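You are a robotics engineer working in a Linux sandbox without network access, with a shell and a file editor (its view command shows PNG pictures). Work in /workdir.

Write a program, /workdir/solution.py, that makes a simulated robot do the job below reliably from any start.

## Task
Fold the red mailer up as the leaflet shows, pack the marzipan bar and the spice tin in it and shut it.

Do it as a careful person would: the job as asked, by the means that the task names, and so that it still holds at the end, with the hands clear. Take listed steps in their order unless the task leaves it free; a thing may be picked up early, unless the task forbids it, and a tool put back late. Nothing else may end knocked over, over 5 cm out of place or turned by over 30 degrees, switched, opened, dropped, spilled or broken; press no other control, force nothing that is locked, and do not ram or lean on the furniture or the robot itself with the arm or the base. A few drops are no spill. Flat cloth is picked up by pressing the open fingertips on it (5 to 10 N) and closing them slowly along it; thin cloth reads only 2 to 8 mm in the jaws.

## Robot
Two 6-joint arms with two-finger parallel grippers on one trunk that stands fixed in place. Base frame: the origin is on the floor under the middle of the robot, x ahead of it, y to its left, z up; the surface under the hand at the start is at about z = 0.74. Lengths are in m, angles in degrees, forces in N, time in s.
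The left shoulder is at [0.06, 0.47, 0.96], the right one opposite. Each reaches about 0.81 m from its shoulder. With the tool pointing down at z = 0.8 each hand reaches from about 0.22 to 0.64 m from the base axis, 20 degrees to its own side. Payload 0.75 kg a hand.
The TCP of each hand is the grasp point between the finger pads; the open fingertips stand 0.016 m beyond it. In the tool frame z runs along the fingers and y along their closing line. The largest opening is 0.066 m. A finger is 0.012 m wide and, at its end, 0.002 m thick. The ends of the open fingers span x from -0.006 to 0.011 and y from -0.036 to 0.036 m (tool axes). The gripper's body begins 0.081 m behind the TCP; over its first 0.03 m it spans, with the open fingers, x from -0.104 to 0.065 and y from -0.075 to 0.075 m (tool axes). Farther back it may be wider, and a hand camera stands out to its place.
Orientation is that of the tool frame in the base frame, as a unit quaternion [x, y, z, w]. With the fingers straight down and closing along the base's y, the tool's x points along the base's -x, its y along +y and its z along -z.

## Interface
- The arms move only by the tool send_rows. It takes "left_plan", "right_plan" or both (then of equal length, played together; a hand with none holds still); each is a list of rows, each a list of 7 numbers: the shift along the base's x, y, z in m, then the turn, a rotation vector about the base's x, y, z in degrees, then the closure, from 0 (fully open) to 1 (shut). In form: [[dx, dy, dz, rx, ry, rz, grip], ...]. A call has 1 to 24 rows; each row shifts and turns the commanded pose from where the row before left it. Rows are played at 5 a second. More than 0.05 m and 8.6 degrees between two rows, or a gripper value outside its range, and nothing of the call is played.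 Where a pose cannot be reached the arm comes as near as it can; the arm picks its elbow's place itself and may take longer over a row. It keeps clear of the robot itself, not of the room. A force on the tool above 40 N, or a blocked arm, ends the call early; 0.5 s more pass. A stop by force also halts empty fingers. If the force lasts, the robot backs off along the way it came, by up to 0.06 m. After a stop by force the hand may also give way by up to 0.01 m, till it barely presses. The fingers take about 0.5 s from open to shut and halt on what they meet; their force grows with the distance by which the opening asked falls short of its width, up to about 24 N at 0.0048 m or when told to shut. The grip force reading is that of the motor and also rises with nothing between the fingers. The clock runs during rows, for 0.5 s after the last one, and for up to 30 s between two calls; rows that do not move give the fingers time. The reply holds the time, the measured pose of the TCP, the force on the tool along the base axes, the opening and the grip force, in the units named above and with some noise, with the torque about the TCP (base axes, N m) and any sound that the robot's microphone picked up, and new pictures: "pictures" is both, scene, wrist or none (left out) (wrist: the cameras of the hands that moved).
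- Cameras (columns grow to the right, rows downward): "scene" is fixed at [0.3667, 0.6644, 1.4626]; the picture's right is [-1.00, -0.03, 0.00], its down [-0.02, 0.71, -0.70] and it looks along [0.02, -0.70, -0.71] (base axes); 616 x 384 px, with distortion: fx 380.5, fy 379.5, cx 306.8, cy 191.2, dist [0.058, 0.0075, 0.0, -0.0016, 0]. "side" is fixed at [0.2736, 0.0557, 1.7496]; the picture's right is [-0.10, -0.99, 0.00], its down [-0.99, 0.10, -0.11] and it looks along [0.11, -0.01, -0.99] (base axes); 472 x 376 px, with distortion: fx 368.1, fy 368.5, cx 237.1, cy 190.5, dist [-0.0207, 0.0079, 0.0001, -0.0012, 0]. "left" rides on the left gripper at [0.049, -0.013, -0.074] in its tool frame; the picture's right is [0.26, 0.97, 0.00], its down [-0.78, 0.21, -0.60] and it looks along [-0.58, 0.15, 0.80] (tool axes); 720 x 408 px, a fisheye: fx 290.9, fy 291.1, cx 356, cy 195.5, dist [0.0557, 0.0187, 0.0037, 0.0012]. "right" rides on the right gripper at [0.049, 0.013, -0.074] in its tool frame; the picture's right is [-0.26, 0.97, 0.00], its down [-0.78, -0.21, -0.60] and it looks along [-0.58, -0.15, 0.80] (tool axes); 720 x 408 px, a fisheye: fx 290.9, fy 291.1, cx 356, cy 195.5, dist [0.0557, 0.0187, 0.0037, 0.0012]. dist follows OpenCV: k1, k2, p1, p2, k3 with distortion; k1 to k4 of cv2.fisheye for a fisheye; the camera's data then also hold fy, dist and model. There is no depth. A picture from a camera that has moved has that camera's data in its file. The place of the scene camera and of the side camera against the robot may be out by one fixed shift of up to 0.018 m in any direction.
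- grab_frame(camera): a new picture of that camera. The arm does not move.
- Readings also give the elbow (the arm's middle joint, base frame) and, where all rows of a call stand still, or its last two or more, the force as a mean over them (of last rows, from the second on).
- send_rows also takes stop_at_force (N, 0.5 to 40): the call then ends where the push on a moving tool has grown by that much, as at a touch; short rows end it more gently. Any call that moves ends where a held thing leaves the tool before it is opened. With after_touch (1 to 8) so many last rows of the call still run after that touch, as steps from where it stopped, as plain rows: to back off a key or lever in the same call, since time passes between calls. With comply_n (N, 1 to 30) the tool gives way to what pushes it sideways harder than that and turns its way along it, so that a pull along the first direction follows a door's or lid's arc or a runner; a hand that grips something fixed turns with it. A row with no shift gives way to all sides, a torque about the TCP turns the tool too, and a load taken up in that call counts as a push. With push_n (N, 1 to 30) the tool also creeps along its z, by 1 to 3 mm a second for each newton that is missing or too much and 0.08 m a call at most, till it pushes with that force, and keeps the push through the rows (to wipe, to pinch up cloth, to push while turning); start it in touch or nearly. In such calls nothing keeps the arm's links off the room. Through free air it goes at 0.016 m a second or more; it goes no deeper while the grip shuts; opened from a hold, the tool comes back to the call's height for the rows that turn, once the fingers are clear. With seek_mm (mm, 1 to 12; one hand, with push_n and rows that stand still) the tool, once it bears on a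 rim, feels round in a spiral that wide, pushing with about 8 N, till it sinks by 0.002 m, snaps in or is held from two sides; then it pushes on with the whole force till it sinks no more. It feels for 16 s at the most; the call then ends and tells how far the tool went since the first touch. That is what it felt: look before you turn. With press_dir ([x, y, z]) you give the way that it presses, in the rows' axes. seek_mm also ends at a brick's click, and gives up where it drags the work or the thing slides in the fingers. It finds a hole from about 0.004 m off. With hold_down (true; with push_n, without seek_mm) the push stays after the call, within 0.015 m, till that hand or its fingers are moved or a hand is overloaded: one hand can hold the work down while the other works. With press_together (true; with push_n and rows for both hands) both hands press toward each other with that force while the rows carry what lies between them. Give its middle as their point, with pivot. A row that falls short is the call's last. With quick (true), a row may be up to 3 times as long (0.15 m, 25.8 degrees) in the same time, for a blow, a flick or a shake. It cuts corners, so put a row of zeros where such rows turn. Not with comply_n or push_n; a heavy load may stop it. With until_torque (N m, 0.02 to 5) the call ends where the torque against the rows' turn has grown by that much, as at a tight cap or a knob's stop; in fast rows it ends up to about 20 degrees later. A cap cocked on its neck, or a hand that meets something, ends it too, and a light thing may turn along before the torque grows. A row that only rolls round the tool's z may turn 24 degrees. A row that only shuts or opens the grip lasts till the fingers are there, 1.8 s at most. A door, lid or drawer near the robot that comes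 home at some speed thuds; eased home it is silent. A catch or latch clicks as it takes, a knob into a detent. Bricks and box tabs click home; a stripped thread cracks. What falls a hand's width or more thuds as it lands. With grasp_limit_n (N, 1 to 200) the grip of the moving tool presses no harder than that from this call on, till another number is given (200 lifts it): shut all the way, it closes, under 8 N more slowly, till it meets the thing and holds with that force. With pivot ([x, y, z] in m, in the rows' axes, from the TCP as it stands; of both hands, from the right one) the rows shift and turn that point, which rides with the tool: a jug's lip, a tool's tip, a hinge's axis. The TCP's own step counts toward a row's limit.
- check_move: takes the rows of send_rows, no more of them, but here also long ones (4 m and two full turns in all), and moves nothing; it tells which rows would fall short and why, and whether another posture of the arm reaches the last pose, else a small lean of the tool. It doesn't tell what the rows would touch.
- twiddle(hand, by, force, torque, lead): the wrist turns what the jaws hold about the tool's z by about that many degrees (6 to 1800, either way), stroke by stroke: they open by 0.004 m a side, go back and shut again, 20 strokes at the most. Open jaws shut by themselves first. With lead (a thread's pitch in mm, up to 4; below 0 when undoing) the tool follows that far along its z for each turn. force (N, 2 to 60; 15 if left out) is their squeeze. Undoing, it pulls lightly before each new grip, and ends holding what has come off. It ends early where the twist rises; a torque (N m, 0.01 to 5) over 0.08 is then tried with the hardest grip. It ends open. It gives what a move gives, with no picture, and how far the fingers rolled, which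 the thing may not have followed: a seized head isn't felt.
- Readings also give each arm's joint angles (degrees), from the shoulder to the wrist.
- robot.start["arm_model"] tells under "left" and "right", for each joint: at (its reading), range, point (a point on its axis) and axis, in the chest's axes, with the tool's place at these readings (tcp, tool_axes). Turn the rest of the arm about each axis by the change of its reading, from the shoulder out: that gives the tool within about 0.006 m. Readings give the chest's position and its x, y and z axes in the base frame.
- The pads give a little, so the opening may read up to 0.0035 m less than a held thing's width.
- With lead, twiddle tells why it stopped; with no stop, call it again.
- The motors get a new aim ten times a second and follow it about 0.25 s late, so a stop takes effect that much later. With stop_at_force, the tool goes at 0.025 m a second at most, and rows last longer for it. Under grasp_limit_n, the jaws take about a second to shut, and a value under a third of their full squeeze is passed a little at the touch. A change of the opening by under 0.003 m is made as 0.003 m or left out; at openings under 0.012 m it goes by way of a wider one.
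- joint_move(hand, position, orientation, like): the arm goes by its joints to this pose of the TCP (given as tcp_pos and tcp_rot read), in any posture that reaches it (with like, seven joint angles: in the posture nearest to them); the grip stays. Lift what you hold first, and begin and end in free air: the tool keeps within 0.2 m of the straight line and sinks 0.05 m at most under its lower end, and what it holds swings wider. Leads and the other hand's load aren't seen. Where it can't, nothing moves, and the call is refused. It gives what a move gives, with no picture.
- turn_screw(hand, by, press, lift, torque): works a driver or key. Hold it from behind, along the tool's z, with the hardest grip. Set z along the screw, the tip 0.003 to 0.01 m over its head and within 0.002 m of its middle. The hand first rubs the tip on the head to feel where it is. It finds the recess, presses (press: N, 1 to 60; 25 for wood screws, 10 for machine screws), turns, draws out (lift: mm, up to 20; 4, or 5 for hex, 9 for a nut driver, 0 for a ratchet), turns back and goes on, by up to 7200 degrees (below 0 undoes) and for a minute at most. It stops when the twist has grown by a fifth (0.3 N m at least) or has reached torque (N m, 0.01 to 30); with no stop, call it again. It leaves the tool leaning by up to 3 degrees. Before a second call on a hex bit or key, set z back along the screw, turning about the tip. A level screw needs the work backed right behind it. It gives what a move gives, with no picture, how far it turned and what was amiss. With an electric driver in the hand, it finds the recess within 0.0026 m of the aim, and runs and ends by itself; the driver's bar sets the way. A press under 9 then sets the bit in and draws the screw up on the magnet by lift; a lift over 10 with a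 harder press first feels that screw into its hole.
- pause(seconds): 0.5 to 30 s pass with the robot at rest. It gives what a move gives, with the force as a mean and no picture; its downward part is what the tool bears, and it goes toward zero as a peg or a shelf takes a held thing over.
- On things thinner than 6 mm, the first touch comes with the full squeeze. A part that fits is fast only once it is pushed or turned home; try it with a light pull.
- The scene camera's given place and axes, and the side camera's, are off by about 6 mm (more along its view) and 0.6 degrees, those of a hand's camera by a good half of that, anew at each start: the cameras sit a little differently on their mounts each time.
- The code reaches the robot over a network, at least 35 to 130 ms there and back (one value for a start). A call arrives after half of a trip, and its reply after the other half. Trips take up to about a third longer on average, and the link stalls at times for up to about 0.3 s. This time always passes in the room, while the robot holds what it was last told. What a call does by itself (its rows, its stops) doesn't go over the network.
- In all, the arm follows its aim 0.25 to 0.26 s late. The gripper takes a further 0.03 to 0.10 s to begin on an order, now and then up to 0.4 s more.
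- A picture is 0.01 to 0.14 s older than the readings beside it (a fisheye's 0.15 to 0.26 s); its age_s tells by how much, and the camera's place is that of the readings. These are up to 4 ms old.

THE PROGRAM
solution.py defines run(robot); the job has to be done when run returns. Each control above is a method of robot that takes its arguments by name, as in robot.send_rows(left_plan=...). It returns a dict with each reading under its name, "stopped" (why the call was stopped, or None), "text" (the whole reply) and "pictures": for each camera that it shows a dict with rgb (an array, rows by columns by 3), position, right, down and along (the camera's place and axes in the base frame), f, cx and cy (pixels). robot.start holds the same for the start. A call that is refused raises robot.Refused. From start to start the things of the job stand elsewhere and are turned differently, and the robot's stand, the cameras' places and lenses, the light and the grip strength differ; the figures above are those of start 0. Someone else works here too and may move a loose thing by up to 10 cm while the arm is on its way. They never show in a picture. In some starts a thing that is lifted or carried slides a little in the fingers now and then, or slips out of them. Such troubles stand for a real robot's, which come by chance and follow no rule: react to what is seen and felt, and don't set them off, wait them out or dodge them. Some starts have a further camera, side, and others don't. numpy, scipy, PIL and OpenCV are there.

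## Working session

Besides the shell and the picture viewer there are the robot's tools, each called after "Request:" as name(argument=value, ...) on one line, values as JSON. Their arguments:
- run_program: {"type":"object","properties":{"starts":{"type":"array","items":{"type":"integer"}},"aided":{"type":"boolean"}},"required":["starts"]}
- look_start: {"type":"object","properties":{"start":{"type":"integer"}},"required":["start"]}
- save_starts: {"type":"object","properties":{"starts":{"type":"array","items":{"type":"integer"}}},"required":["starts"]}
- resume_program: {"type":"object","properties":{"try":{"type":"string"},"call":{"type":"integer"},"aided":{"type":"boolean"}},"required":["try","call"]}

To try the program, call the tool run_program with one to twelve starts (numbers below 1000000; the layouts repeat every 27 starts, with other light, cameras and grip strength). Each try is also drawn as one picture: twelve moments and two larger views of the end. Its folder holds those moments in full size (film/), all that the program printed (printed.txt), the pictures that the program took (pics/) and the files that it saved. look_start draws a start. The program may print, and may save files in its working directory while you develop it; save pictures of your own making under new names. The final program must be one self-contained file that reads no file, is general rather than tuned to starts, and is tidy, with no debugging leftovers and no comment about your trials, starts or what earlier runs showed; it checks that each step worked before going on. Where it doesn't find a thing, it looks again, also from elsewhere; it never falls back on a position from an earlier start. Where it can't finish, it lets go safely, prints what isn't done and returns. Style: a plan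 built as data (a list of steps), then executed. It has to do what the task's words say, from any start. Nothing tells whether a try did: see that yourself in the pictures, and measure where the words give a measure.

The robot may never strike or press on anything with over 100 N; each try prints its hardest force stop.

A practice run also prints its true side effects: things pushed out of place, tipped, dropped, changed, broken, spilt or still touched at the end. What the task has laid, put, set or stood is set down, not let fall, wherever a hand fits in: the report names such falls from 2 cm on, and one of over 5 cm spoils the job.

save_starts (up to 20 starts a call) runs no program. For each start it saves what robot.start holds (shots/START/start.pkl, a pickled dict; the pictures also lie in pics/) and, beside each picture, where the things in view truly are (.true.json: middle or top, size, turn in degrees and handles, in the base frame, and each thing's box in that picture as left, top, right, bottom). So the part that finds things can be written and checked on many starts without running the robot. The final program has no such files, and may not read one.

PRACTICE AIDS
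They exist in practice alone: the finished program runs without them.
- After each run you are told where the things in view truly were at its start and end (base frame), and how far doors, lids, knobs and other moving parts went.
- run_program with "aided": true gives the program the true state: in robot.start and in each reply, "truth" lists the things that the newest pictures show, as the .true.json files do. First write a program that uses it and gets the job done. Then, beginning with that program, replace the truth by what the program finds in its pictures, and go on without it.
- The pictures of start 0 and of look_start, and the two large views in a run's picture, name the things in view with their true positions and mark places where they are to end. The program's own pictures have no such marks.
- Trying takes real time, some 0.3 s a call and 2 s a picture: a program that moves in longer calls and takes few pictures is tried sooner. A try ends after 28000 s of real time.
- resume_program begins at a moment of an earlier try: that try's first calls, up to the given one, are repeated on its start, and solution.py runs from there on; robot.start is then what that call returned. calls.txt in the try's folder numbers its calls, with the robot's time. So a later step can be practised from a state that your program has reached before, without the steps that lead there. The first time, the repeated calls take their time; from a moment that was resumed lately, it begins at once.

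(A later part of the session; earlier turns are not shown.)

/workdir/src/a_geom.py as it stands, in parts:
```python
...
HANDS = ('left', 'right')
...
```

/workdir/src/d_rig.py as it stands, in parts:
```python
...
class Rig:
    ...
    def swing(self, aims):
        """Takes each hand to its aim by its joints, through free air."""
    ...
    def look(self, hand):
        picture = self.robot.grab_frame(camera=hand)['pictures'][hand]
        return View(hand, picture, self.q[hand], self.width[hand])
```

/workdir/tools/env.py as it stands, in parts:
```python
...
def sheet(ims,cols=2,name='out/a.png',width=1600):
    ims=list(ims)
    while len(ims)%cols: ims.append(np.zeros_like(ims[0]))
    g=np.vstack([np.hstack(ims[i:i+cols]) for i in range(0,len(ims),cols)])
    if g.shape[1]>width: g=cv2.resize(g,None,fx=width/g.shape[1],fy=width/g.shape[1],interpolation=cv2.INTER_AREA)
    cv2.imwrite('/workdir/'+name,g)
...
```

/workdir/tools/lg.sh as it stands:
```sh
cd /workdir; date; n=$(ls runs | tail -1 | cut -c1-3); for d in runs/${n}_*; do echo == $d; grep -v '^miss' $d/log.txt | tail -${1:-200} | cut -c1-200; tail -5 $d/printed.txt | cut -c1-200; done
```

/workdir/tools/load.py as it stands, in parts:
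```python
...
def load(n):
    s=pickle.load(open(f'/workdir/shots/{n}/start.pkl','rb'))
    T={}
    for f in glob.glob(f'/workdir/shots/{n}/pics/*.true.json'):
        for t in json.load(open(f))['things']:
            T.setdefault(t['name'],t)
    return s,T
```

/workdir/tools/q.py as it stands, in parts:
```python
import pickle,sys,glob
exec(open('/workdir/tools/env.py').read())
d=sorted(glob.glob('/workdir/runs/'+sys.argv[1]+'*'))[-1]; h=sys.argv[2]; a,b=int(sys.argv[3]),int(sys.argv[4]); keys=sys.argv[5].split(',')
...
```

```bash
cd /workdir && bash tools/lg.sh 90 | cut -c1-150
```

```text
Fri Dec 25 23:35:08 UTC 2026
== runs/047_start5
hold r tip [-30.6 97.8 66.3] miss [-0.6 -0.2 -1.0] F [0 -1 19] L [0 0 0] (426,3,741 y1 t0) B=89.2 lid=-1.0 Lw=13.4
wing 5 l tip [57.0 127.3 128.7] miss [-0.5 0.2 0.1] F [14 -3 -8] L [0 0 0] (426,3,741 y1 t0) B=89.3 lid=-1.0 Lw=13.4
wing 25 l tip [36.5 125.6 126.1] miss [1.4 1.1 0.3] F [13 -2 -8] L [0 -1 0] (426,3,741 y1 t0) B=90.9 lid=3.0 Lw=25.9
wing 55 l tip [20.8 115.5 124.8] miss [2.4 3.2 1.3] F [12 0 -9] L [0 -3 -1] (426,3,741 y1 t0) B=91.2 lid=5.2 Lw=45.8
wing 90 l tip [15.5 89.2 127.3] miss [-1.5 -0.7 -0.4] F [10 -2 -8] L [2 -3 -1] (426,3,741 y1 t0) B=90.6 lid=0.3 Lw=83.7
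wing 120 l tip [27.5 68.9 130.2] miss [-1.4 -0.6 -1.7] F [9 -2 -9] L [3 -4 -1] (426,3,741 y1 t0) B=88.7 lid=-4.2 Lw=117.0
wing 140 l tip [38.0 57.7 130.5] miss [-2.5 -0.5 -1.6] F [4 0 -9] L [4 -5 -1] (426,3,741 y1 t0) B=88.2 lid=-5.5 Lw=140.6
wing 156 l tip [47.0 47.0 133.4] miss [-2.5 -4.7 2.7] F [-9 6 5] L [3 -3 -1] (426,3,741 y1 t0) B=88.1 lid=-6.2 Lw=159.4
wing 156 l tip [48.9 50.8 129.6] miss [-0.6 -0.9 -1.2] F [1 -1 3] L [2 -1 0] (426,3,741 y1 t0) B=87.9 lid=-6.2 Lw=160.1
rest l tip [25.2 160.5 157.7] miss [2.0 0.2 1.6] F [10 -3 -8] L [0 0 0] (426,3,741 y1 t0) B=89.3 lid=-1.4 Lw=94.5
WATCH wingleft [56, 53] [423.6 2.1 740.0 0.0 -0.0 1.8] {'front': 89, 'back': 89, 'left front ear': 90, 'left back ear': 90, 'left outer': 89, 'left to
KEPT wingleft call 498 t 880.1
hold l tip [-29.7 -96.0 65.6] miss [0.3 2.0 -1.7] F [3 -3 19] L [0 0 0] (426,2,741 y1 t0) B=89.4 lid=-1.3 Rw=-1.1
wing 5 r tip [57.4 -128.9 127.9] miss [1.6 -1.8 -0.7] F [16 4 -8] L [1 1 1] (426,2,741 y1 t0) B=90.4 lid=1.7 Rw=3.7
wing 25 r tip [35.9 -126.7 126.6] miss [2.4 -2.2 1.0] F [15 2 -7] L [0 3 0] (426,2,741 y1 t0) B=91.2 lid=8.6 Rw=20.3
wing 55 r tip [17.1 -112.9 123.9] miss [0.3 -0.6 1.0] F [13 2 -7] L [0 3 -1] (426,2,741 y1 t0) B=91.2 lid=8.7 Rw=52.9
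wing 90 r tip [15.3 -89.9 127.4] miss [-0.1 -0.0 0.2] F [10 1 -7] L [2 4 -1] (426,2,741 y1 t0) B=91.2 lid=2.4 Rw=88.6
wing 120 r tip [26.5 -69.5 129.7] miss [-0.7 0.0 -1.8] F [10 1 -10] L [2 4 0] (426,2,741 y1 t0) B=90.8 lid=-1.7 Rw=128.3
wing 140 r tip [32.4 -51.7 133.7] miss [-6.5 6.6 1.8] F [8 4 -9] L [3 3 -1] (426,2,741 y1 t0) B=89.7 lid=-3.6 Rw=147.6
wing 156 r tip [46.7 -49.3 130.7] miss [-1.1 2.3 0.1] F [-7 -6 4] L [2 1 0] (426,2,741 y1 t0) B=88.3 lid=-6.8 Rw=158.6
wing 156 r tip [46.6 -49.8 129.7] miss [-1.2 1.8 -0.9] F [8 5 -9] L [0 -1 1] (426,2,741 y1 t0) B=88.3 lid=-6.3 Rw=159.1
rest r tip [21.2 -160.2 155.7] miss [-0.3 0.2 -0.0] F [11 3 -8] L [0 0 0] (426,2,741 y1 t0) B=89.1 lid=-1.2 Rw=94.3
WATCH wingright [61, 68] [424.1 1.1 740.0 0.0 -0.0 1.2] {'front': 89, 'back': 89, 'left front ear': 90, 'left back ear': 90, 'left outer': 90, 'left t
KEPT wingright call 521 t 928.4
hold l tip [-25.2 95.2 65.6] miss [-0.2 0.2 -0.8] F [-6 4 16] L [0 0 0] (426,2,741 y1 t0) B=89.2 lid=-1.1 tuck=-1.3 Lw=94.5 Rw=94.3
pinch w2.0 r tip [61.0 -55.6 207.2] miss [1.3 1.4 6.4] F [9 6 0] L [0 0 0] (426,2,742 y1 t0) B=89.3 lid=-0.6 tuck=-1.1 Lw=94.5 Rw=94.3
tuck 15 r tip [51.8 -55.4 206.9] miss [-0.1 1.6 6.8] F [11 9 4] L [0 0 0] (426,2,741 y1 t0) B=89.3 lid=0.5 tuck=11.3 Lw=94.5 Rw=94.3
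tuck 30 r tip [45.5 -55.2 204.5] miss [0.2 1.8 7.1] F [8 8 3] L [0 0 0] (426,2,741 y1 t0) B=89.0 lid=0.5 tuck=25.3 Lw=94.5 Rw=94.3
tuck 45 r tip [40.0 -54.9 199.9] miss [0.3 2.1 6.7] F [6 9 2] L [0 0 0] (426,2,741 y1 t0) B=88.8 lid=-0.1 tuck=41.7 Lw=94.5 Rw=94.3
tuck 60 r tip [35.8 -54.6 192.4] miss [0.5 2.4 4.7] F [0 -1 6] L [0 0 0] (426,2,741 y1 t0) B=88.7 lid=-1.3 tuck=58.9 Lw=94.5 Rw=94.3
tuck 75 r tip [31.6 -54.4 184.0] miss [-0.9 2.6 2.9] F [0 0 5] L [0 0 0] (426,2,741 y1 t0) B=88.6 lid=-1.2 tuck=74.3 Lw=94.5 Rw=94.3
tuck 92 r tip [30.4 -55.0 173.9] miss [-1.2 2.0 0.7] F [-6 -7 6] L [0 0 0] (427,2,741 y1 t0) B=88.6 lid=-1.0 tuck=90.9 Lw=94.5 Rw=94.2
rest r tip [-7.9 -79.2 241.7] miss [1.5 2.9 5.2] F [7 10 -4] L [0 0 0] (427,2,741 y1 t0) B=89.2 lid=-1.4 tuck=49.0 Lw=94.5 Rw=94.2
KEPT tuck call 539 t 964.2
near r tip [54.1 -45.1 181.7] miss [-0.2 -0.1 -0.1] F [20 8 -6] L [0 0 0] (427,2,741 y1 t0) B=89.4 lid=-0.7 tuck=49.0 Lw=94.5 Rw=94.2
(np.float64(8.0), np.float64(48.0)) r tip [37.0 -46.8 175.8] miss [2.6 -1.8 2.1] F [17 7 -5] L [-1 1 -1] (427,2,741 y1 t0) B=90.9 lid=5.8 tuck=49.0 Lw
(25, 55) r tip [4.4 -45.7 161.3] miss [1.8 -0.7 1.1] F [14 5 -4] L [-2 1 -3] (426,1,741 y1 t0) lid=22.1 tuck=57.3 Lw=94.4 Rw=94.2
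(38, 70) r tip [-21.2 -42.6 141.2] miss [-3.7 2.4 0.4] F [8 3 -4] L [0 1 -4] (426,1,741 y1 t0) lid=38.1 tuck=66.5 Lw=94.4 Rw=94.2
(47, 90) r tip [-29.1 -42.4 123.3] miss [-3.3 2.6 0.5] F [8 4 -3] L [1 0 -4] (426,1,741 y1 t0) lid=47.4 tuck=85.3 Lw=94.4 Rw=94.2
(52, 108) r tip [-28.2 -43.2 111.9] miss [-1.7 1.8 0.0] F [-1 1 4] L [2 0 -3] (426,1,741 y1 t0) lid=52.5 tuck=108.0 Lw=94.4 Rw=94.2
(56, 114) r tip [-30.9 -43.0 104.3] miss [-2.9 2.0 -0.9] F [-1 2 6] L [3 -1 -3] (427,1,741 y1 t0) lid=57.5 tuck=111.5 Lw=94.4 Rw=94.2
(62, 114) r tip [-32.7 -44.6 95.5] miss [-0.9 0.4 -0.6] F [-2 2 6] L [3 -1 -2] (427,1,741 y1 t0) lid=61.5 tuck=112.4 Lw=94.4 Rw=94.2
(67, 110) r tip [-34.2 -45.1 89.9] miss [1.1 -0.1 1.5] F [0 4 6] L [3 -1 -3] (427,1,741 y1 t0) lid=64.6 tuck=112.1 Lw=94.4 Rw=94.2
(71, 105) r tip [-43.2 -49.1 82.3] miss [7.8 -4.1 1.7] F [-1 -1 -5] L [-2 -1 -4] (427,1,741 y1 t0) tuck=103.9 Lw=94.4 Rw=94.1
(80, 98) r tip [-56.6 -46.2 70.0] miss [-0.5 -1.2 -2.4] F [-5 -6 6] L [-2 -1 -3] (423,2,741 y0 t0) tuck=98.3 Lw=94.4 Rw=94.1
(90, 90) r tip [-62.0 -44.7 59.6] miss [-3.5 0.3 -1.4] F [-7 -4 7] L [0 1 -4] (423,2,741 y0 t0) tuck=90.1 Lw=94.4 Rw=94.1
pressed r tip [-60.3 -45.1 56.8] miss [-1.8 -0.1 -4.2] F [-1 -1 8] L [0 0 0] (423,2,741 y0 t0) tuck=88.2 Lw=94.4 Rw=94.1
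rest r tip [-58.3 -43.6 124.7] miss [0.1 1.4 3.7] F [4 4 -8] L [0 0 0] (423,2,741 y0 t0) lid=91.4 Lw=94.4 Rw=94.1
WATCH shut [61, 82] [420.5 0.6 740.0 0.0 -0.0 0.8] {'front': 89, 'back': 90, 'lid': 90, 'tuck': 90, 'left front ear': 90, 'left back ear': 90, 'left o
KEPT shut call 570 t 1017.8
(423,0,741 y1 t0) B=91.0 F=89.3 Li=85.8 Lo=89.6 Lt=93.8 Lw=94.4 Ri=84.9 Ro=89.6 Rt=94.6 Rw=94.1 lid=91.4 tuck=88.2
(423,0,741 y1 t0) B=91.0 F=89.3 Li=85.8 Lo=89.6 Lt=93.8 Lw=94.4 Ri=84.9 Ro=89.6 Rt=94.6 Rw=94.1 lid=91.4 tuck=88.2
```

View /workdir/runs/047_start5/film.png

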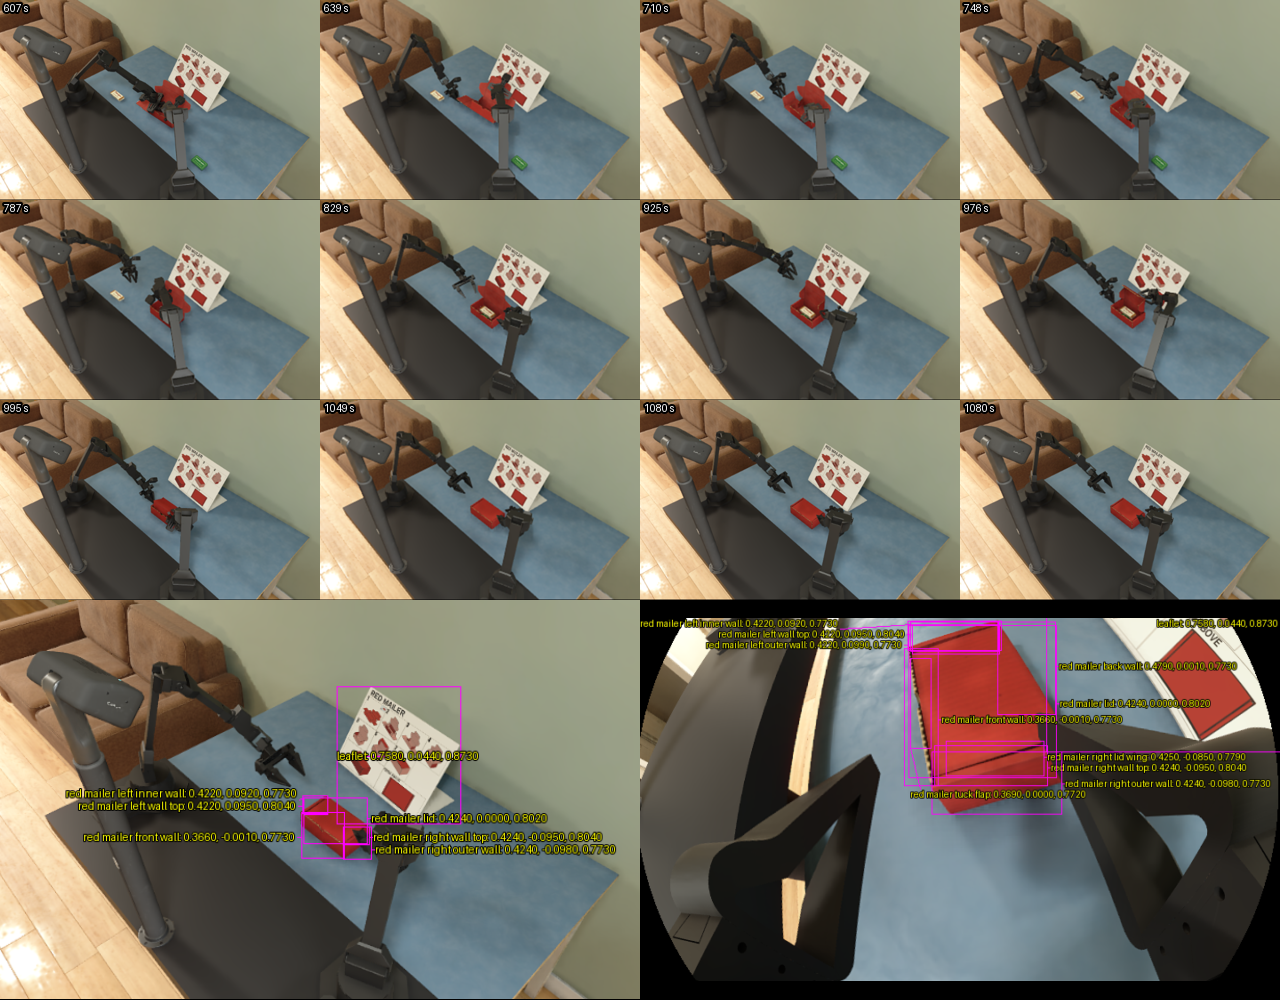

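```bash
cd /workdir
mkdir -p backup && cp -r src dev backup/ ; grep -c . runs/047_start5/log.txt; grep TEXT runs/047_start5/log.txt
```

```text
52
```

```bash
cd /workdir && cat tools/load.py && ls shots | wc -l && ls runs/*/view_* | cut -d/ -f2 | uniq -c | tr '\n' ' ' && python3 - <<'E'
exec(open('/workdir/tools/env.py').read())
ims=[]
for n in range(27):
    s=load(n); s=s[0] if isinstance(s,tuple) else s
    h=HANDS[n%2]; im=s['pictures'][h]['rgb'][::-1,::-1,::-1].copy(); cv2.putText(im,str(n)+h[0],(5,40),0,1.4,(255,255,255),3); ims.append(im)
sheet(ims,5,width=1900)
E
```

```text
import pickle, json, glob, numpy as np
def load(n):
    s=pickle.load(open(f'/workdir/shots/{n}/start.pkl','rb'))
    T={}
    for f in glob.glob(f'/workdir/shots/{n}/pics/*.true.json'):
        for t in json.load(open(f))['things']:
            T.setdefault(t['name'],t)
    return s,T
27
      9 011_start20       9 011_start5      11 011_start6      11 013_start20      11 013_start5      11 013_start6      12 014_start20      12 014_start24      12 014_start5      10 015_start24      16 015_start5       8 016_start20       8 016_start24       6 017_start5       6 019_start5       2 020_start5       8 021_start5       8 022_start5       2 024_start5       2 028_start5       8 030_start5       2 031_start5       2 032_start5       2 037_start5       4 038_start5      18 039_start5       6 041_start5       8 042_start5       4 043_start5      14 046_start5       6 047_start5 
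```

View /workdir/out/a.png

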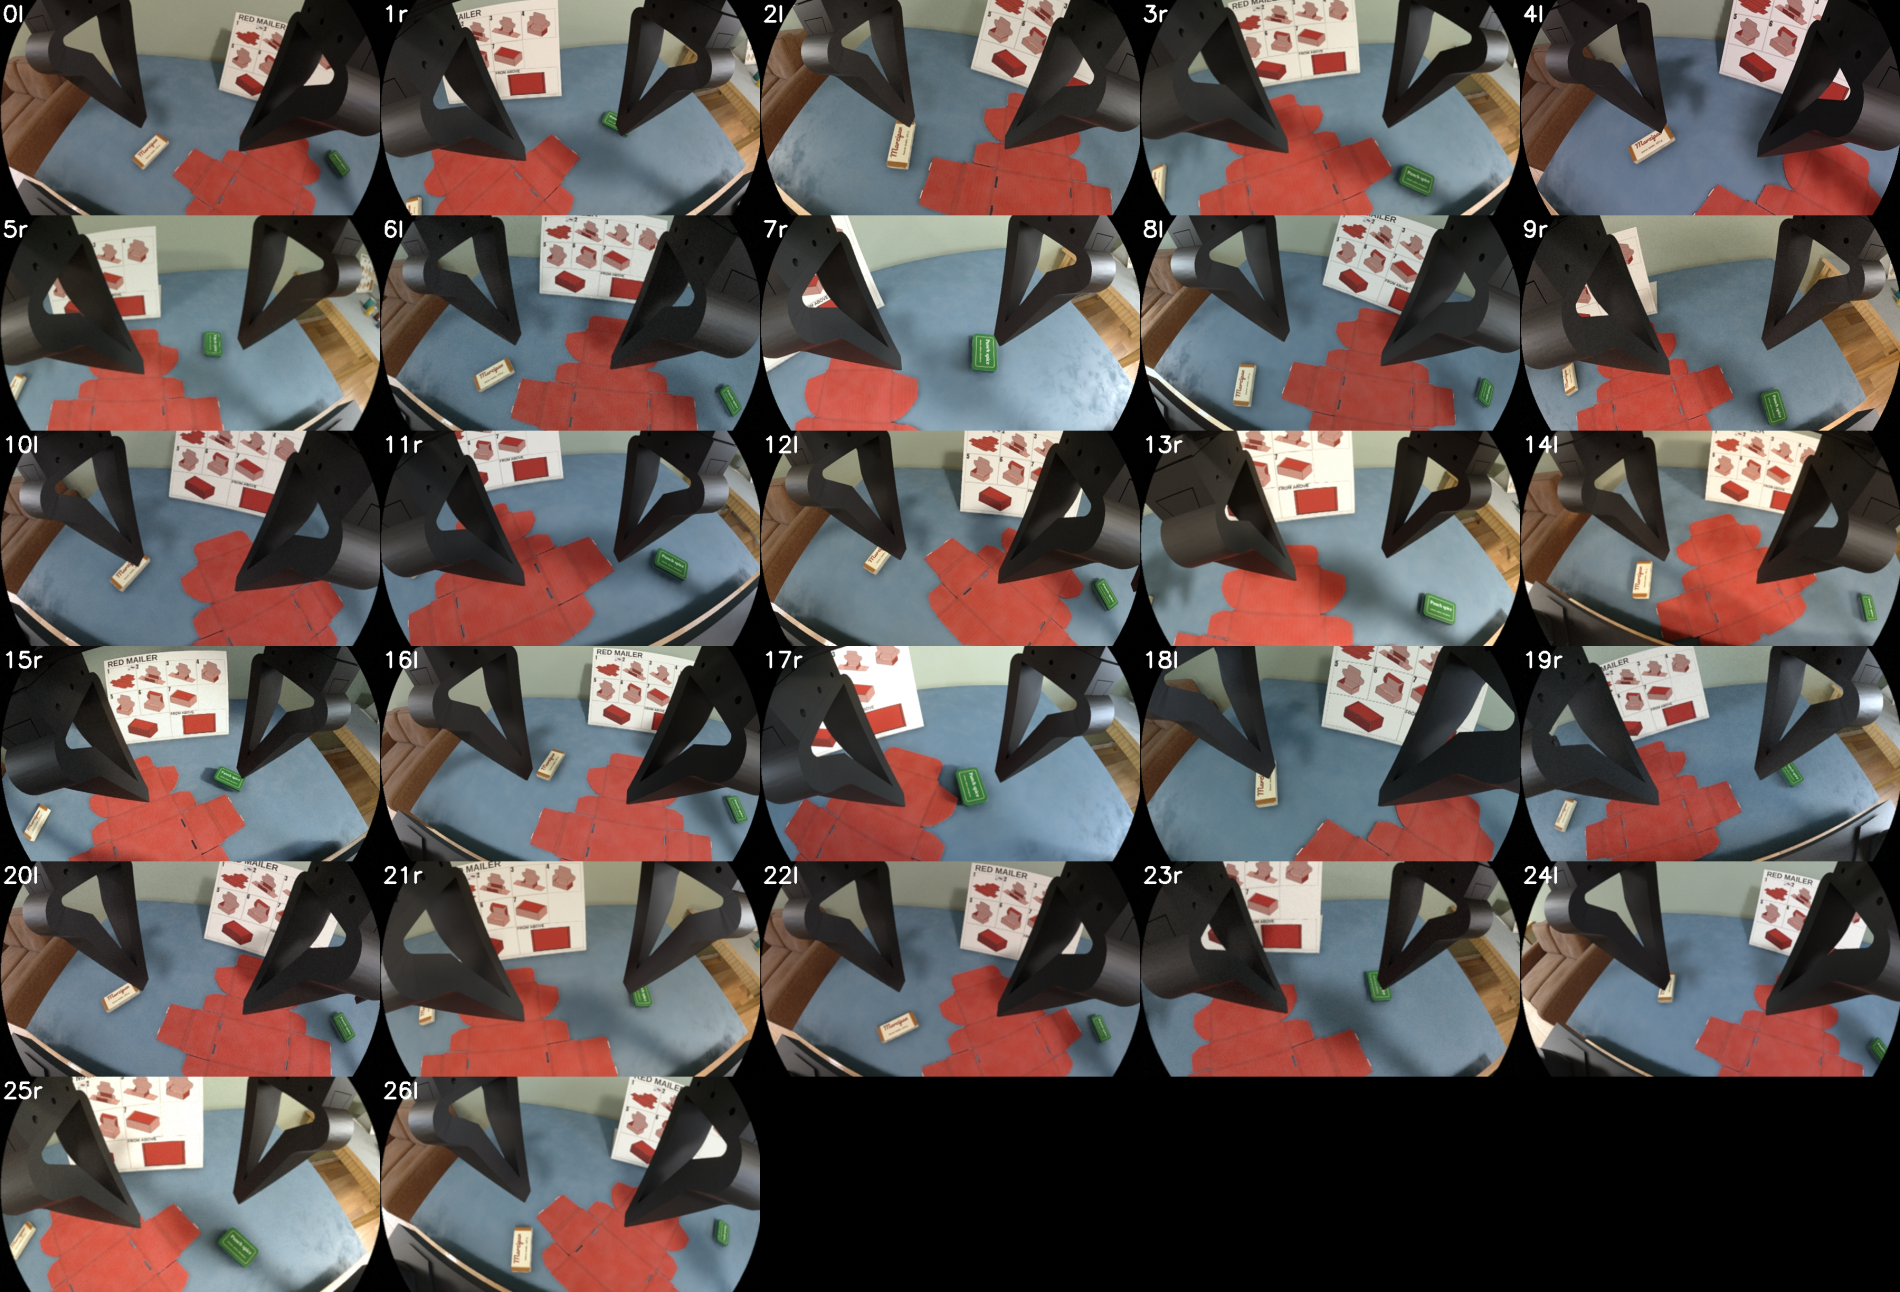

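```bash
cd /workdir && wc -l src/* dev/* tools/* && cat src/a_geom.py src/b_card.py
```

```text
   131 src/a_geom.py
    77 src/b_card.py
   225 src/c_track.py
   247 src/d_rig.py
    31 src/e_work.py
    43 dev/blank.py
    30 dev/cam.py
    75 dev/dbg.py
    12 dev/e1.py
    15 dev/e2.py
    15 dev/e3.py
    10 dev/e4.py
    17 dev/e5.py
    29 dev/e6.py
    21 dev/e7.py
    34 dev/kin.py
    54 dev/lib0.py
     1 dev/st.py
     3 dev/state.py
   332 dev/steps.py
    28 dev/tips.py
    31 dev/x1.py
    18 dev/x2.py
    50 dev/x3.py
     7 dev/x4.py
    28 dev/x5.py
    16 dev/x6.py
    86 tools/check.py
     4 tools/common.py
     1 tools/d.sh
    53 tools/dry.py
    22 tools/env.py
    11 tools/f.py
     6 tools/h.py
     1 tools/lg.sh
     8 tools/load.py
     1 tools/mk.sh
     9 tools/q.py
     6 tools/s.py
    11 tools/st.py
    10 tools/state.py
     7 tools/tips.py
    17 tools/v.sh
  1833 total
import cv2
import numpy as np
from scipy.ndimage import map_coordinates
from scipy.optimize import least_squares
from scipy.spatial.transform import Rotation

# Lengths are in mm and angles in degrees; a pose is a 4 x 4 matrix.
HANDS = ('left', 'right')
TABLE = 740.0
X, Y, Z = np.eye(3)
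RAD = np.pi / 180


def sin(a):
    return np.sin(np.radians(a))


def cos(a):
    return np.cos(np.radians(a))


def unit(v):
    v = np.asarray(v, float)
    return v / (np.linalg.norm(v, axis=-1, keepdims=True) + 1e-12)


def shift(v):
    pose = np.eye(4)
    pose[:3, 3] = v
    return pose


def spin(vector, about=(0, 0, 0)):
    """The turn by a rotation vector about a point."""
    pose = np.eye(4)
    pose[:3, :3] = cv2.Rodrigues(np.asarray(vector, float) * RAD)[0]
    pose[:3, 3] = about - pose[:3, :3] @ np.asarray(about, float)
    return pose


def rotation_vector(matrix):
    return Rotation.from_matrix(matrix[:3, :3]).as_rotvec(degrees=True)


def apply(pose, points):
    return np.asarray(points, float) @ pose[:3, :3].T + pose[:3, 3]


def inverse(pose):
    result = np.eye(4)
    result[:3, :3] = pose[:3, :3].T
    result[:3, 3] = -pose[:3, :3].T @ pose[:3, 3]
    return result


def blend(a, b, share):
    pose = spin(rotation_vector(b @ inverse(a)) * share) @ a
    pose[:3, 3] = a[:3, 3] + (b[:3, 3] - a[:3, 3]) * share
    return pose


# ---------------------------------------------------------------- arms

SHOULDER = {'left': np.array([60.0, 470, 960]), 'right': np.array([60.0, -470, 960])}
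UPPER_ARM, FOREARM, WRIST = 305.9, 300.0, 199.7


def forward(hand, q, longer=(0, 0)):
    """The tool's pose at joint angles q, the joints' axes and points on them."""
    waist = spin(Z * q[0])
    upper = waist @ spin(Y * (q[1] - 90))
    fore = upper @ spin(Y * q[2])
    rolled = fore @ spin(X * q[3])
    bent = rolled @ spin(Y * q[4])
    elbow = SHOULDER[hand] + upper[:3, 0] * (UPPER_ARM + longer[0])
    wrist = elbow + fore[:3, 0] * (FOREARM + longer[1])
    pose = bent @ spin(X * q[5]) @ spin(Y * 90)
    pose[:3, 3] = wrist + bent[:3, 0] * WRIST
    axes = np.array([Z, waist[:3, 1], waist[:3, 1], fore[:3, 0], rolled[:3, 1], bent[:3, 0]])
    return pose, axes, np.array([SHOULDER[hand], SHOULDER[hand], elbow, wrist, wrist, wrist])


def backward(hand, pose, longer=(0, 0)):
    """The joint angles that put the tool at this pose."""
    a, b = UPPER_ARM + longer[0], FOREARM + longer[1]
    w = pose[:3, 3] - WRIST * pose[:3, 2] - SHOULDER[hand]
    d = min(np.linalg.norm(w), a + b - 0.1)
    waist = np.arctan2(w[1], w[0]) / RAD
    rise = (np.arctan2(w[2], np.hypot(w[0], w[1])) + np.arccos((a * a + d * d - b * b) / (2 * a * d))) / RAD
    elbow = 180 - np.arccos((a * a + b * b - d * d) / (2 * a * b)) / RAD
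    local = inverse(spin(Z * waist) @ spin(Y * (elbow - rise))) @ pose
    bend = np.arccos(np.clip(local[0, 2], -1, 1)) / RAD
    roll = np.arctan2(local[1, 2], -local[2, 2]) / RAD
    local = inverse(spin(X * roll) @ spin(Y * bend)) @ local
    return np.array([waist, 90 - rise, elbow, roll, bend, np.arctan2(local[2, 1], local[1, 1]) / RAD])


def read_pose(reply, hand):
    pose = shift(np.array(reply[hand + '_tcp_pos']) * 1000)
    pose[:3, :3] = Rotation.from_quat(reply[hand + '_tcp_rot']).as_matrix()
    return pose


# ---------------------------------------------------------------- cameras

def camera_pose(picture):
    pose = shift(np.array(picture['position']) * 1000)
    pose[:3, :3] = Rotation.from_matrix(np.c_[picture['right'], picture['down'], picture['along']]).as_matrix()
    return pose


def to_pixels(picture, points):
    """Where points, given in a fisheye camera's own axes, lie in its picture."""
    k = picture['dist']
    r = np.hypot(points[..., 0], points[..., 1]) + 1e-9
    t = np.arctan2(r, points[..., 2])
    s = t * (1 + t**2 * (k[0] + t**2 * (k[1] + t**2 * (k[2] + t**2 * k[3])))) / r
    return points[..., :2] * s[..., None] * [picture['f'], picture['fy']] + [picture['cx'], picture['cy']]


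def to_rays(picture, pixels):
    k = picture['dist']
    p = (np.asarray(pixels, float) - [picture['cx'], picture['cy']]) / [picture['f'], picture['fy']]
    t = r = np.linalg.norm(p, axis=-1, keepdims=True) + 1e-9
    for _ in range(10):
        t = r / (1 + t**2 * (k[0] + t**2 * (k[1] + t**2 * (k[2] + t**2 * k[3]))))
    return np.concatenate([p / r * np.sin(t), np.cos(t)], -1)


def sample(image, pixels):
    return map_coordinates(image, [pixels[..., 1], pixels[..., 0]], order=1, mode='nearest')


# ---------------------------------------------------------------- the mailer's blank
# Its own axes: x from the floor's middle toward the lid, y to the left, z up from the table.

CARD = 2.8


def mirrored(half):
    return half + [(x, -y) for x, y in half[::-1]]


def describe_blank():
    """For each panel: its parent, its crease (a point, and the axis it folds up about) and its outline."""
    panels = {
        'floor': (None, None, None, mirrored([(-56.5, 98.3), (56.5, 98.3)])),
        'front': ('floor', (-56.5, 0), Y, mirrored([(-119.1, 94.5), (-56.5, 94.5)])),
        'back': ('floor', (56.5, 0), -Y, mirrored([(56.5, 94.5), (119.7, 94.5)])),
        'lid': ('back', (119.7, 0), -Y, mirrored([(119.7, 87.5), (229, 87.5)])),
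        'tuck': ('lid', (229, 0), -Y,
                 mirrored([(229, 80), (268, 80), (275.3, 78.3), (281.2, 73.5), (284.6, 67), (285.6, 60)])),
    }
    ear = [(61, 95), (117.7, 95), (115.8, 121.2), (102.4, 145.6), (64.5, 145.6), (61, 142)]
    wing = [(122.7, 87), (129.8, 103.9), (144.8, 121.5), (171, 139.2), (204.7, 139.2), (222.5, 87)]
    for side, s in zip(HANDS, (1, -1)):
        for name, parent, crease, outline in (
                ('front ear', 'front', 95, [(-x, y) for x, y in ear]),
                ('back ear', 'back', 95, ear),
                ('outer', 'floor', 98.3, [(-58.2, 98.3), (58.2, 98.3), (58.2, 161.3), (-58.2, 161.3)]),
                ('top', side + ' outer', 161.3, [(-54.2, 161.3), (54.2, 161.3), (54, 168), (-54, 168)]),
                ('inner', side + ' top', 168, [(-54, 168), (54, 168), (51.1, 228.1), (-51.1, 228.1)]),
                ('wing', 'lid', 87, wing)):
            panels[f'{side} {name}'] = (parent, (0, s * crease), s * X, [(x, s * y) for x, y in outline])
    return panels


class Panel:
    def __init__(self, name, parent, crease, axis, outline):
        self.name, self.parent, self.axis = name, parent, axis
        self.crease = crease and np.array([*crease, CARD / 2])
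        corners = np.array(outline, float)
        sides = np.roll(corners, -1, 0) - corners
        normals = unit(sides[:, ::-1] * [1, -1])
        normals *= np.sign(((corners - corners.mean(0)) * normals).sum(1))[:, None]
        self.corners = corners
        self.normals = np.vstack([np.c_[normals, 0 * normals[:, 0]], Z, -Z])
        self.limits = np.r_[(corners * normals).sum(1), CARD, 0]
        rim = []
        for corner, side, normal in zip(corners, sides, self.normals):
            count = int(np.linalg.norm(side) / 4)
            rim += [[*(corner + side * (i + 0.5) / count), 0, *normal] for i in range(count)]
        rim = np.array(rim)
        plain = {'front': (rim[:, 0] > -100) | (abs(rim[:, 1]) > 12)}.get(name, rim[:, 0] < np.inf)
        if name.endswith('inner'):
            plain = (abs(rim[:, 1]) < 228) | (abs(abs(rim[:, 0]) - 30) > 12)
        self.rim, self.outward = rim[plain, :3], rim[plain, 3:]

    def entry(self, origin, rays):
        """How far along each ray it enters the panel, or infinity; all in the flat blank's axes."""
        rate = rays @ self.normals.T
        reach = (self.limits - self.normals @ origin) / np.where(abs(rate) < 1e-9, 1e-9, rate)
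        enters = np.where(rate < -1e-9, reach, 0).max(1)
        leaves = np.where(rate < -1e-9, np.inf, reach).min(1)
        return np.where(enters < leaves, enters, np.inf)


PANELS = {name: Panel(name, *data) for name, data in describe_blank().items()}
CREASES = list(PANELS)[1:]


def fold_up(angles):
    """The pose of each panel, in the mailer's axes, at these crease angles."""
    poses = {'floor': np.eye(4)}
    for name in CREASES:
        panel = PANELS[name]
        poses[name] = poses[panel.parent] @ spin(panel.axis * angles.get(name, 0), panel.crease)
    return poses
```

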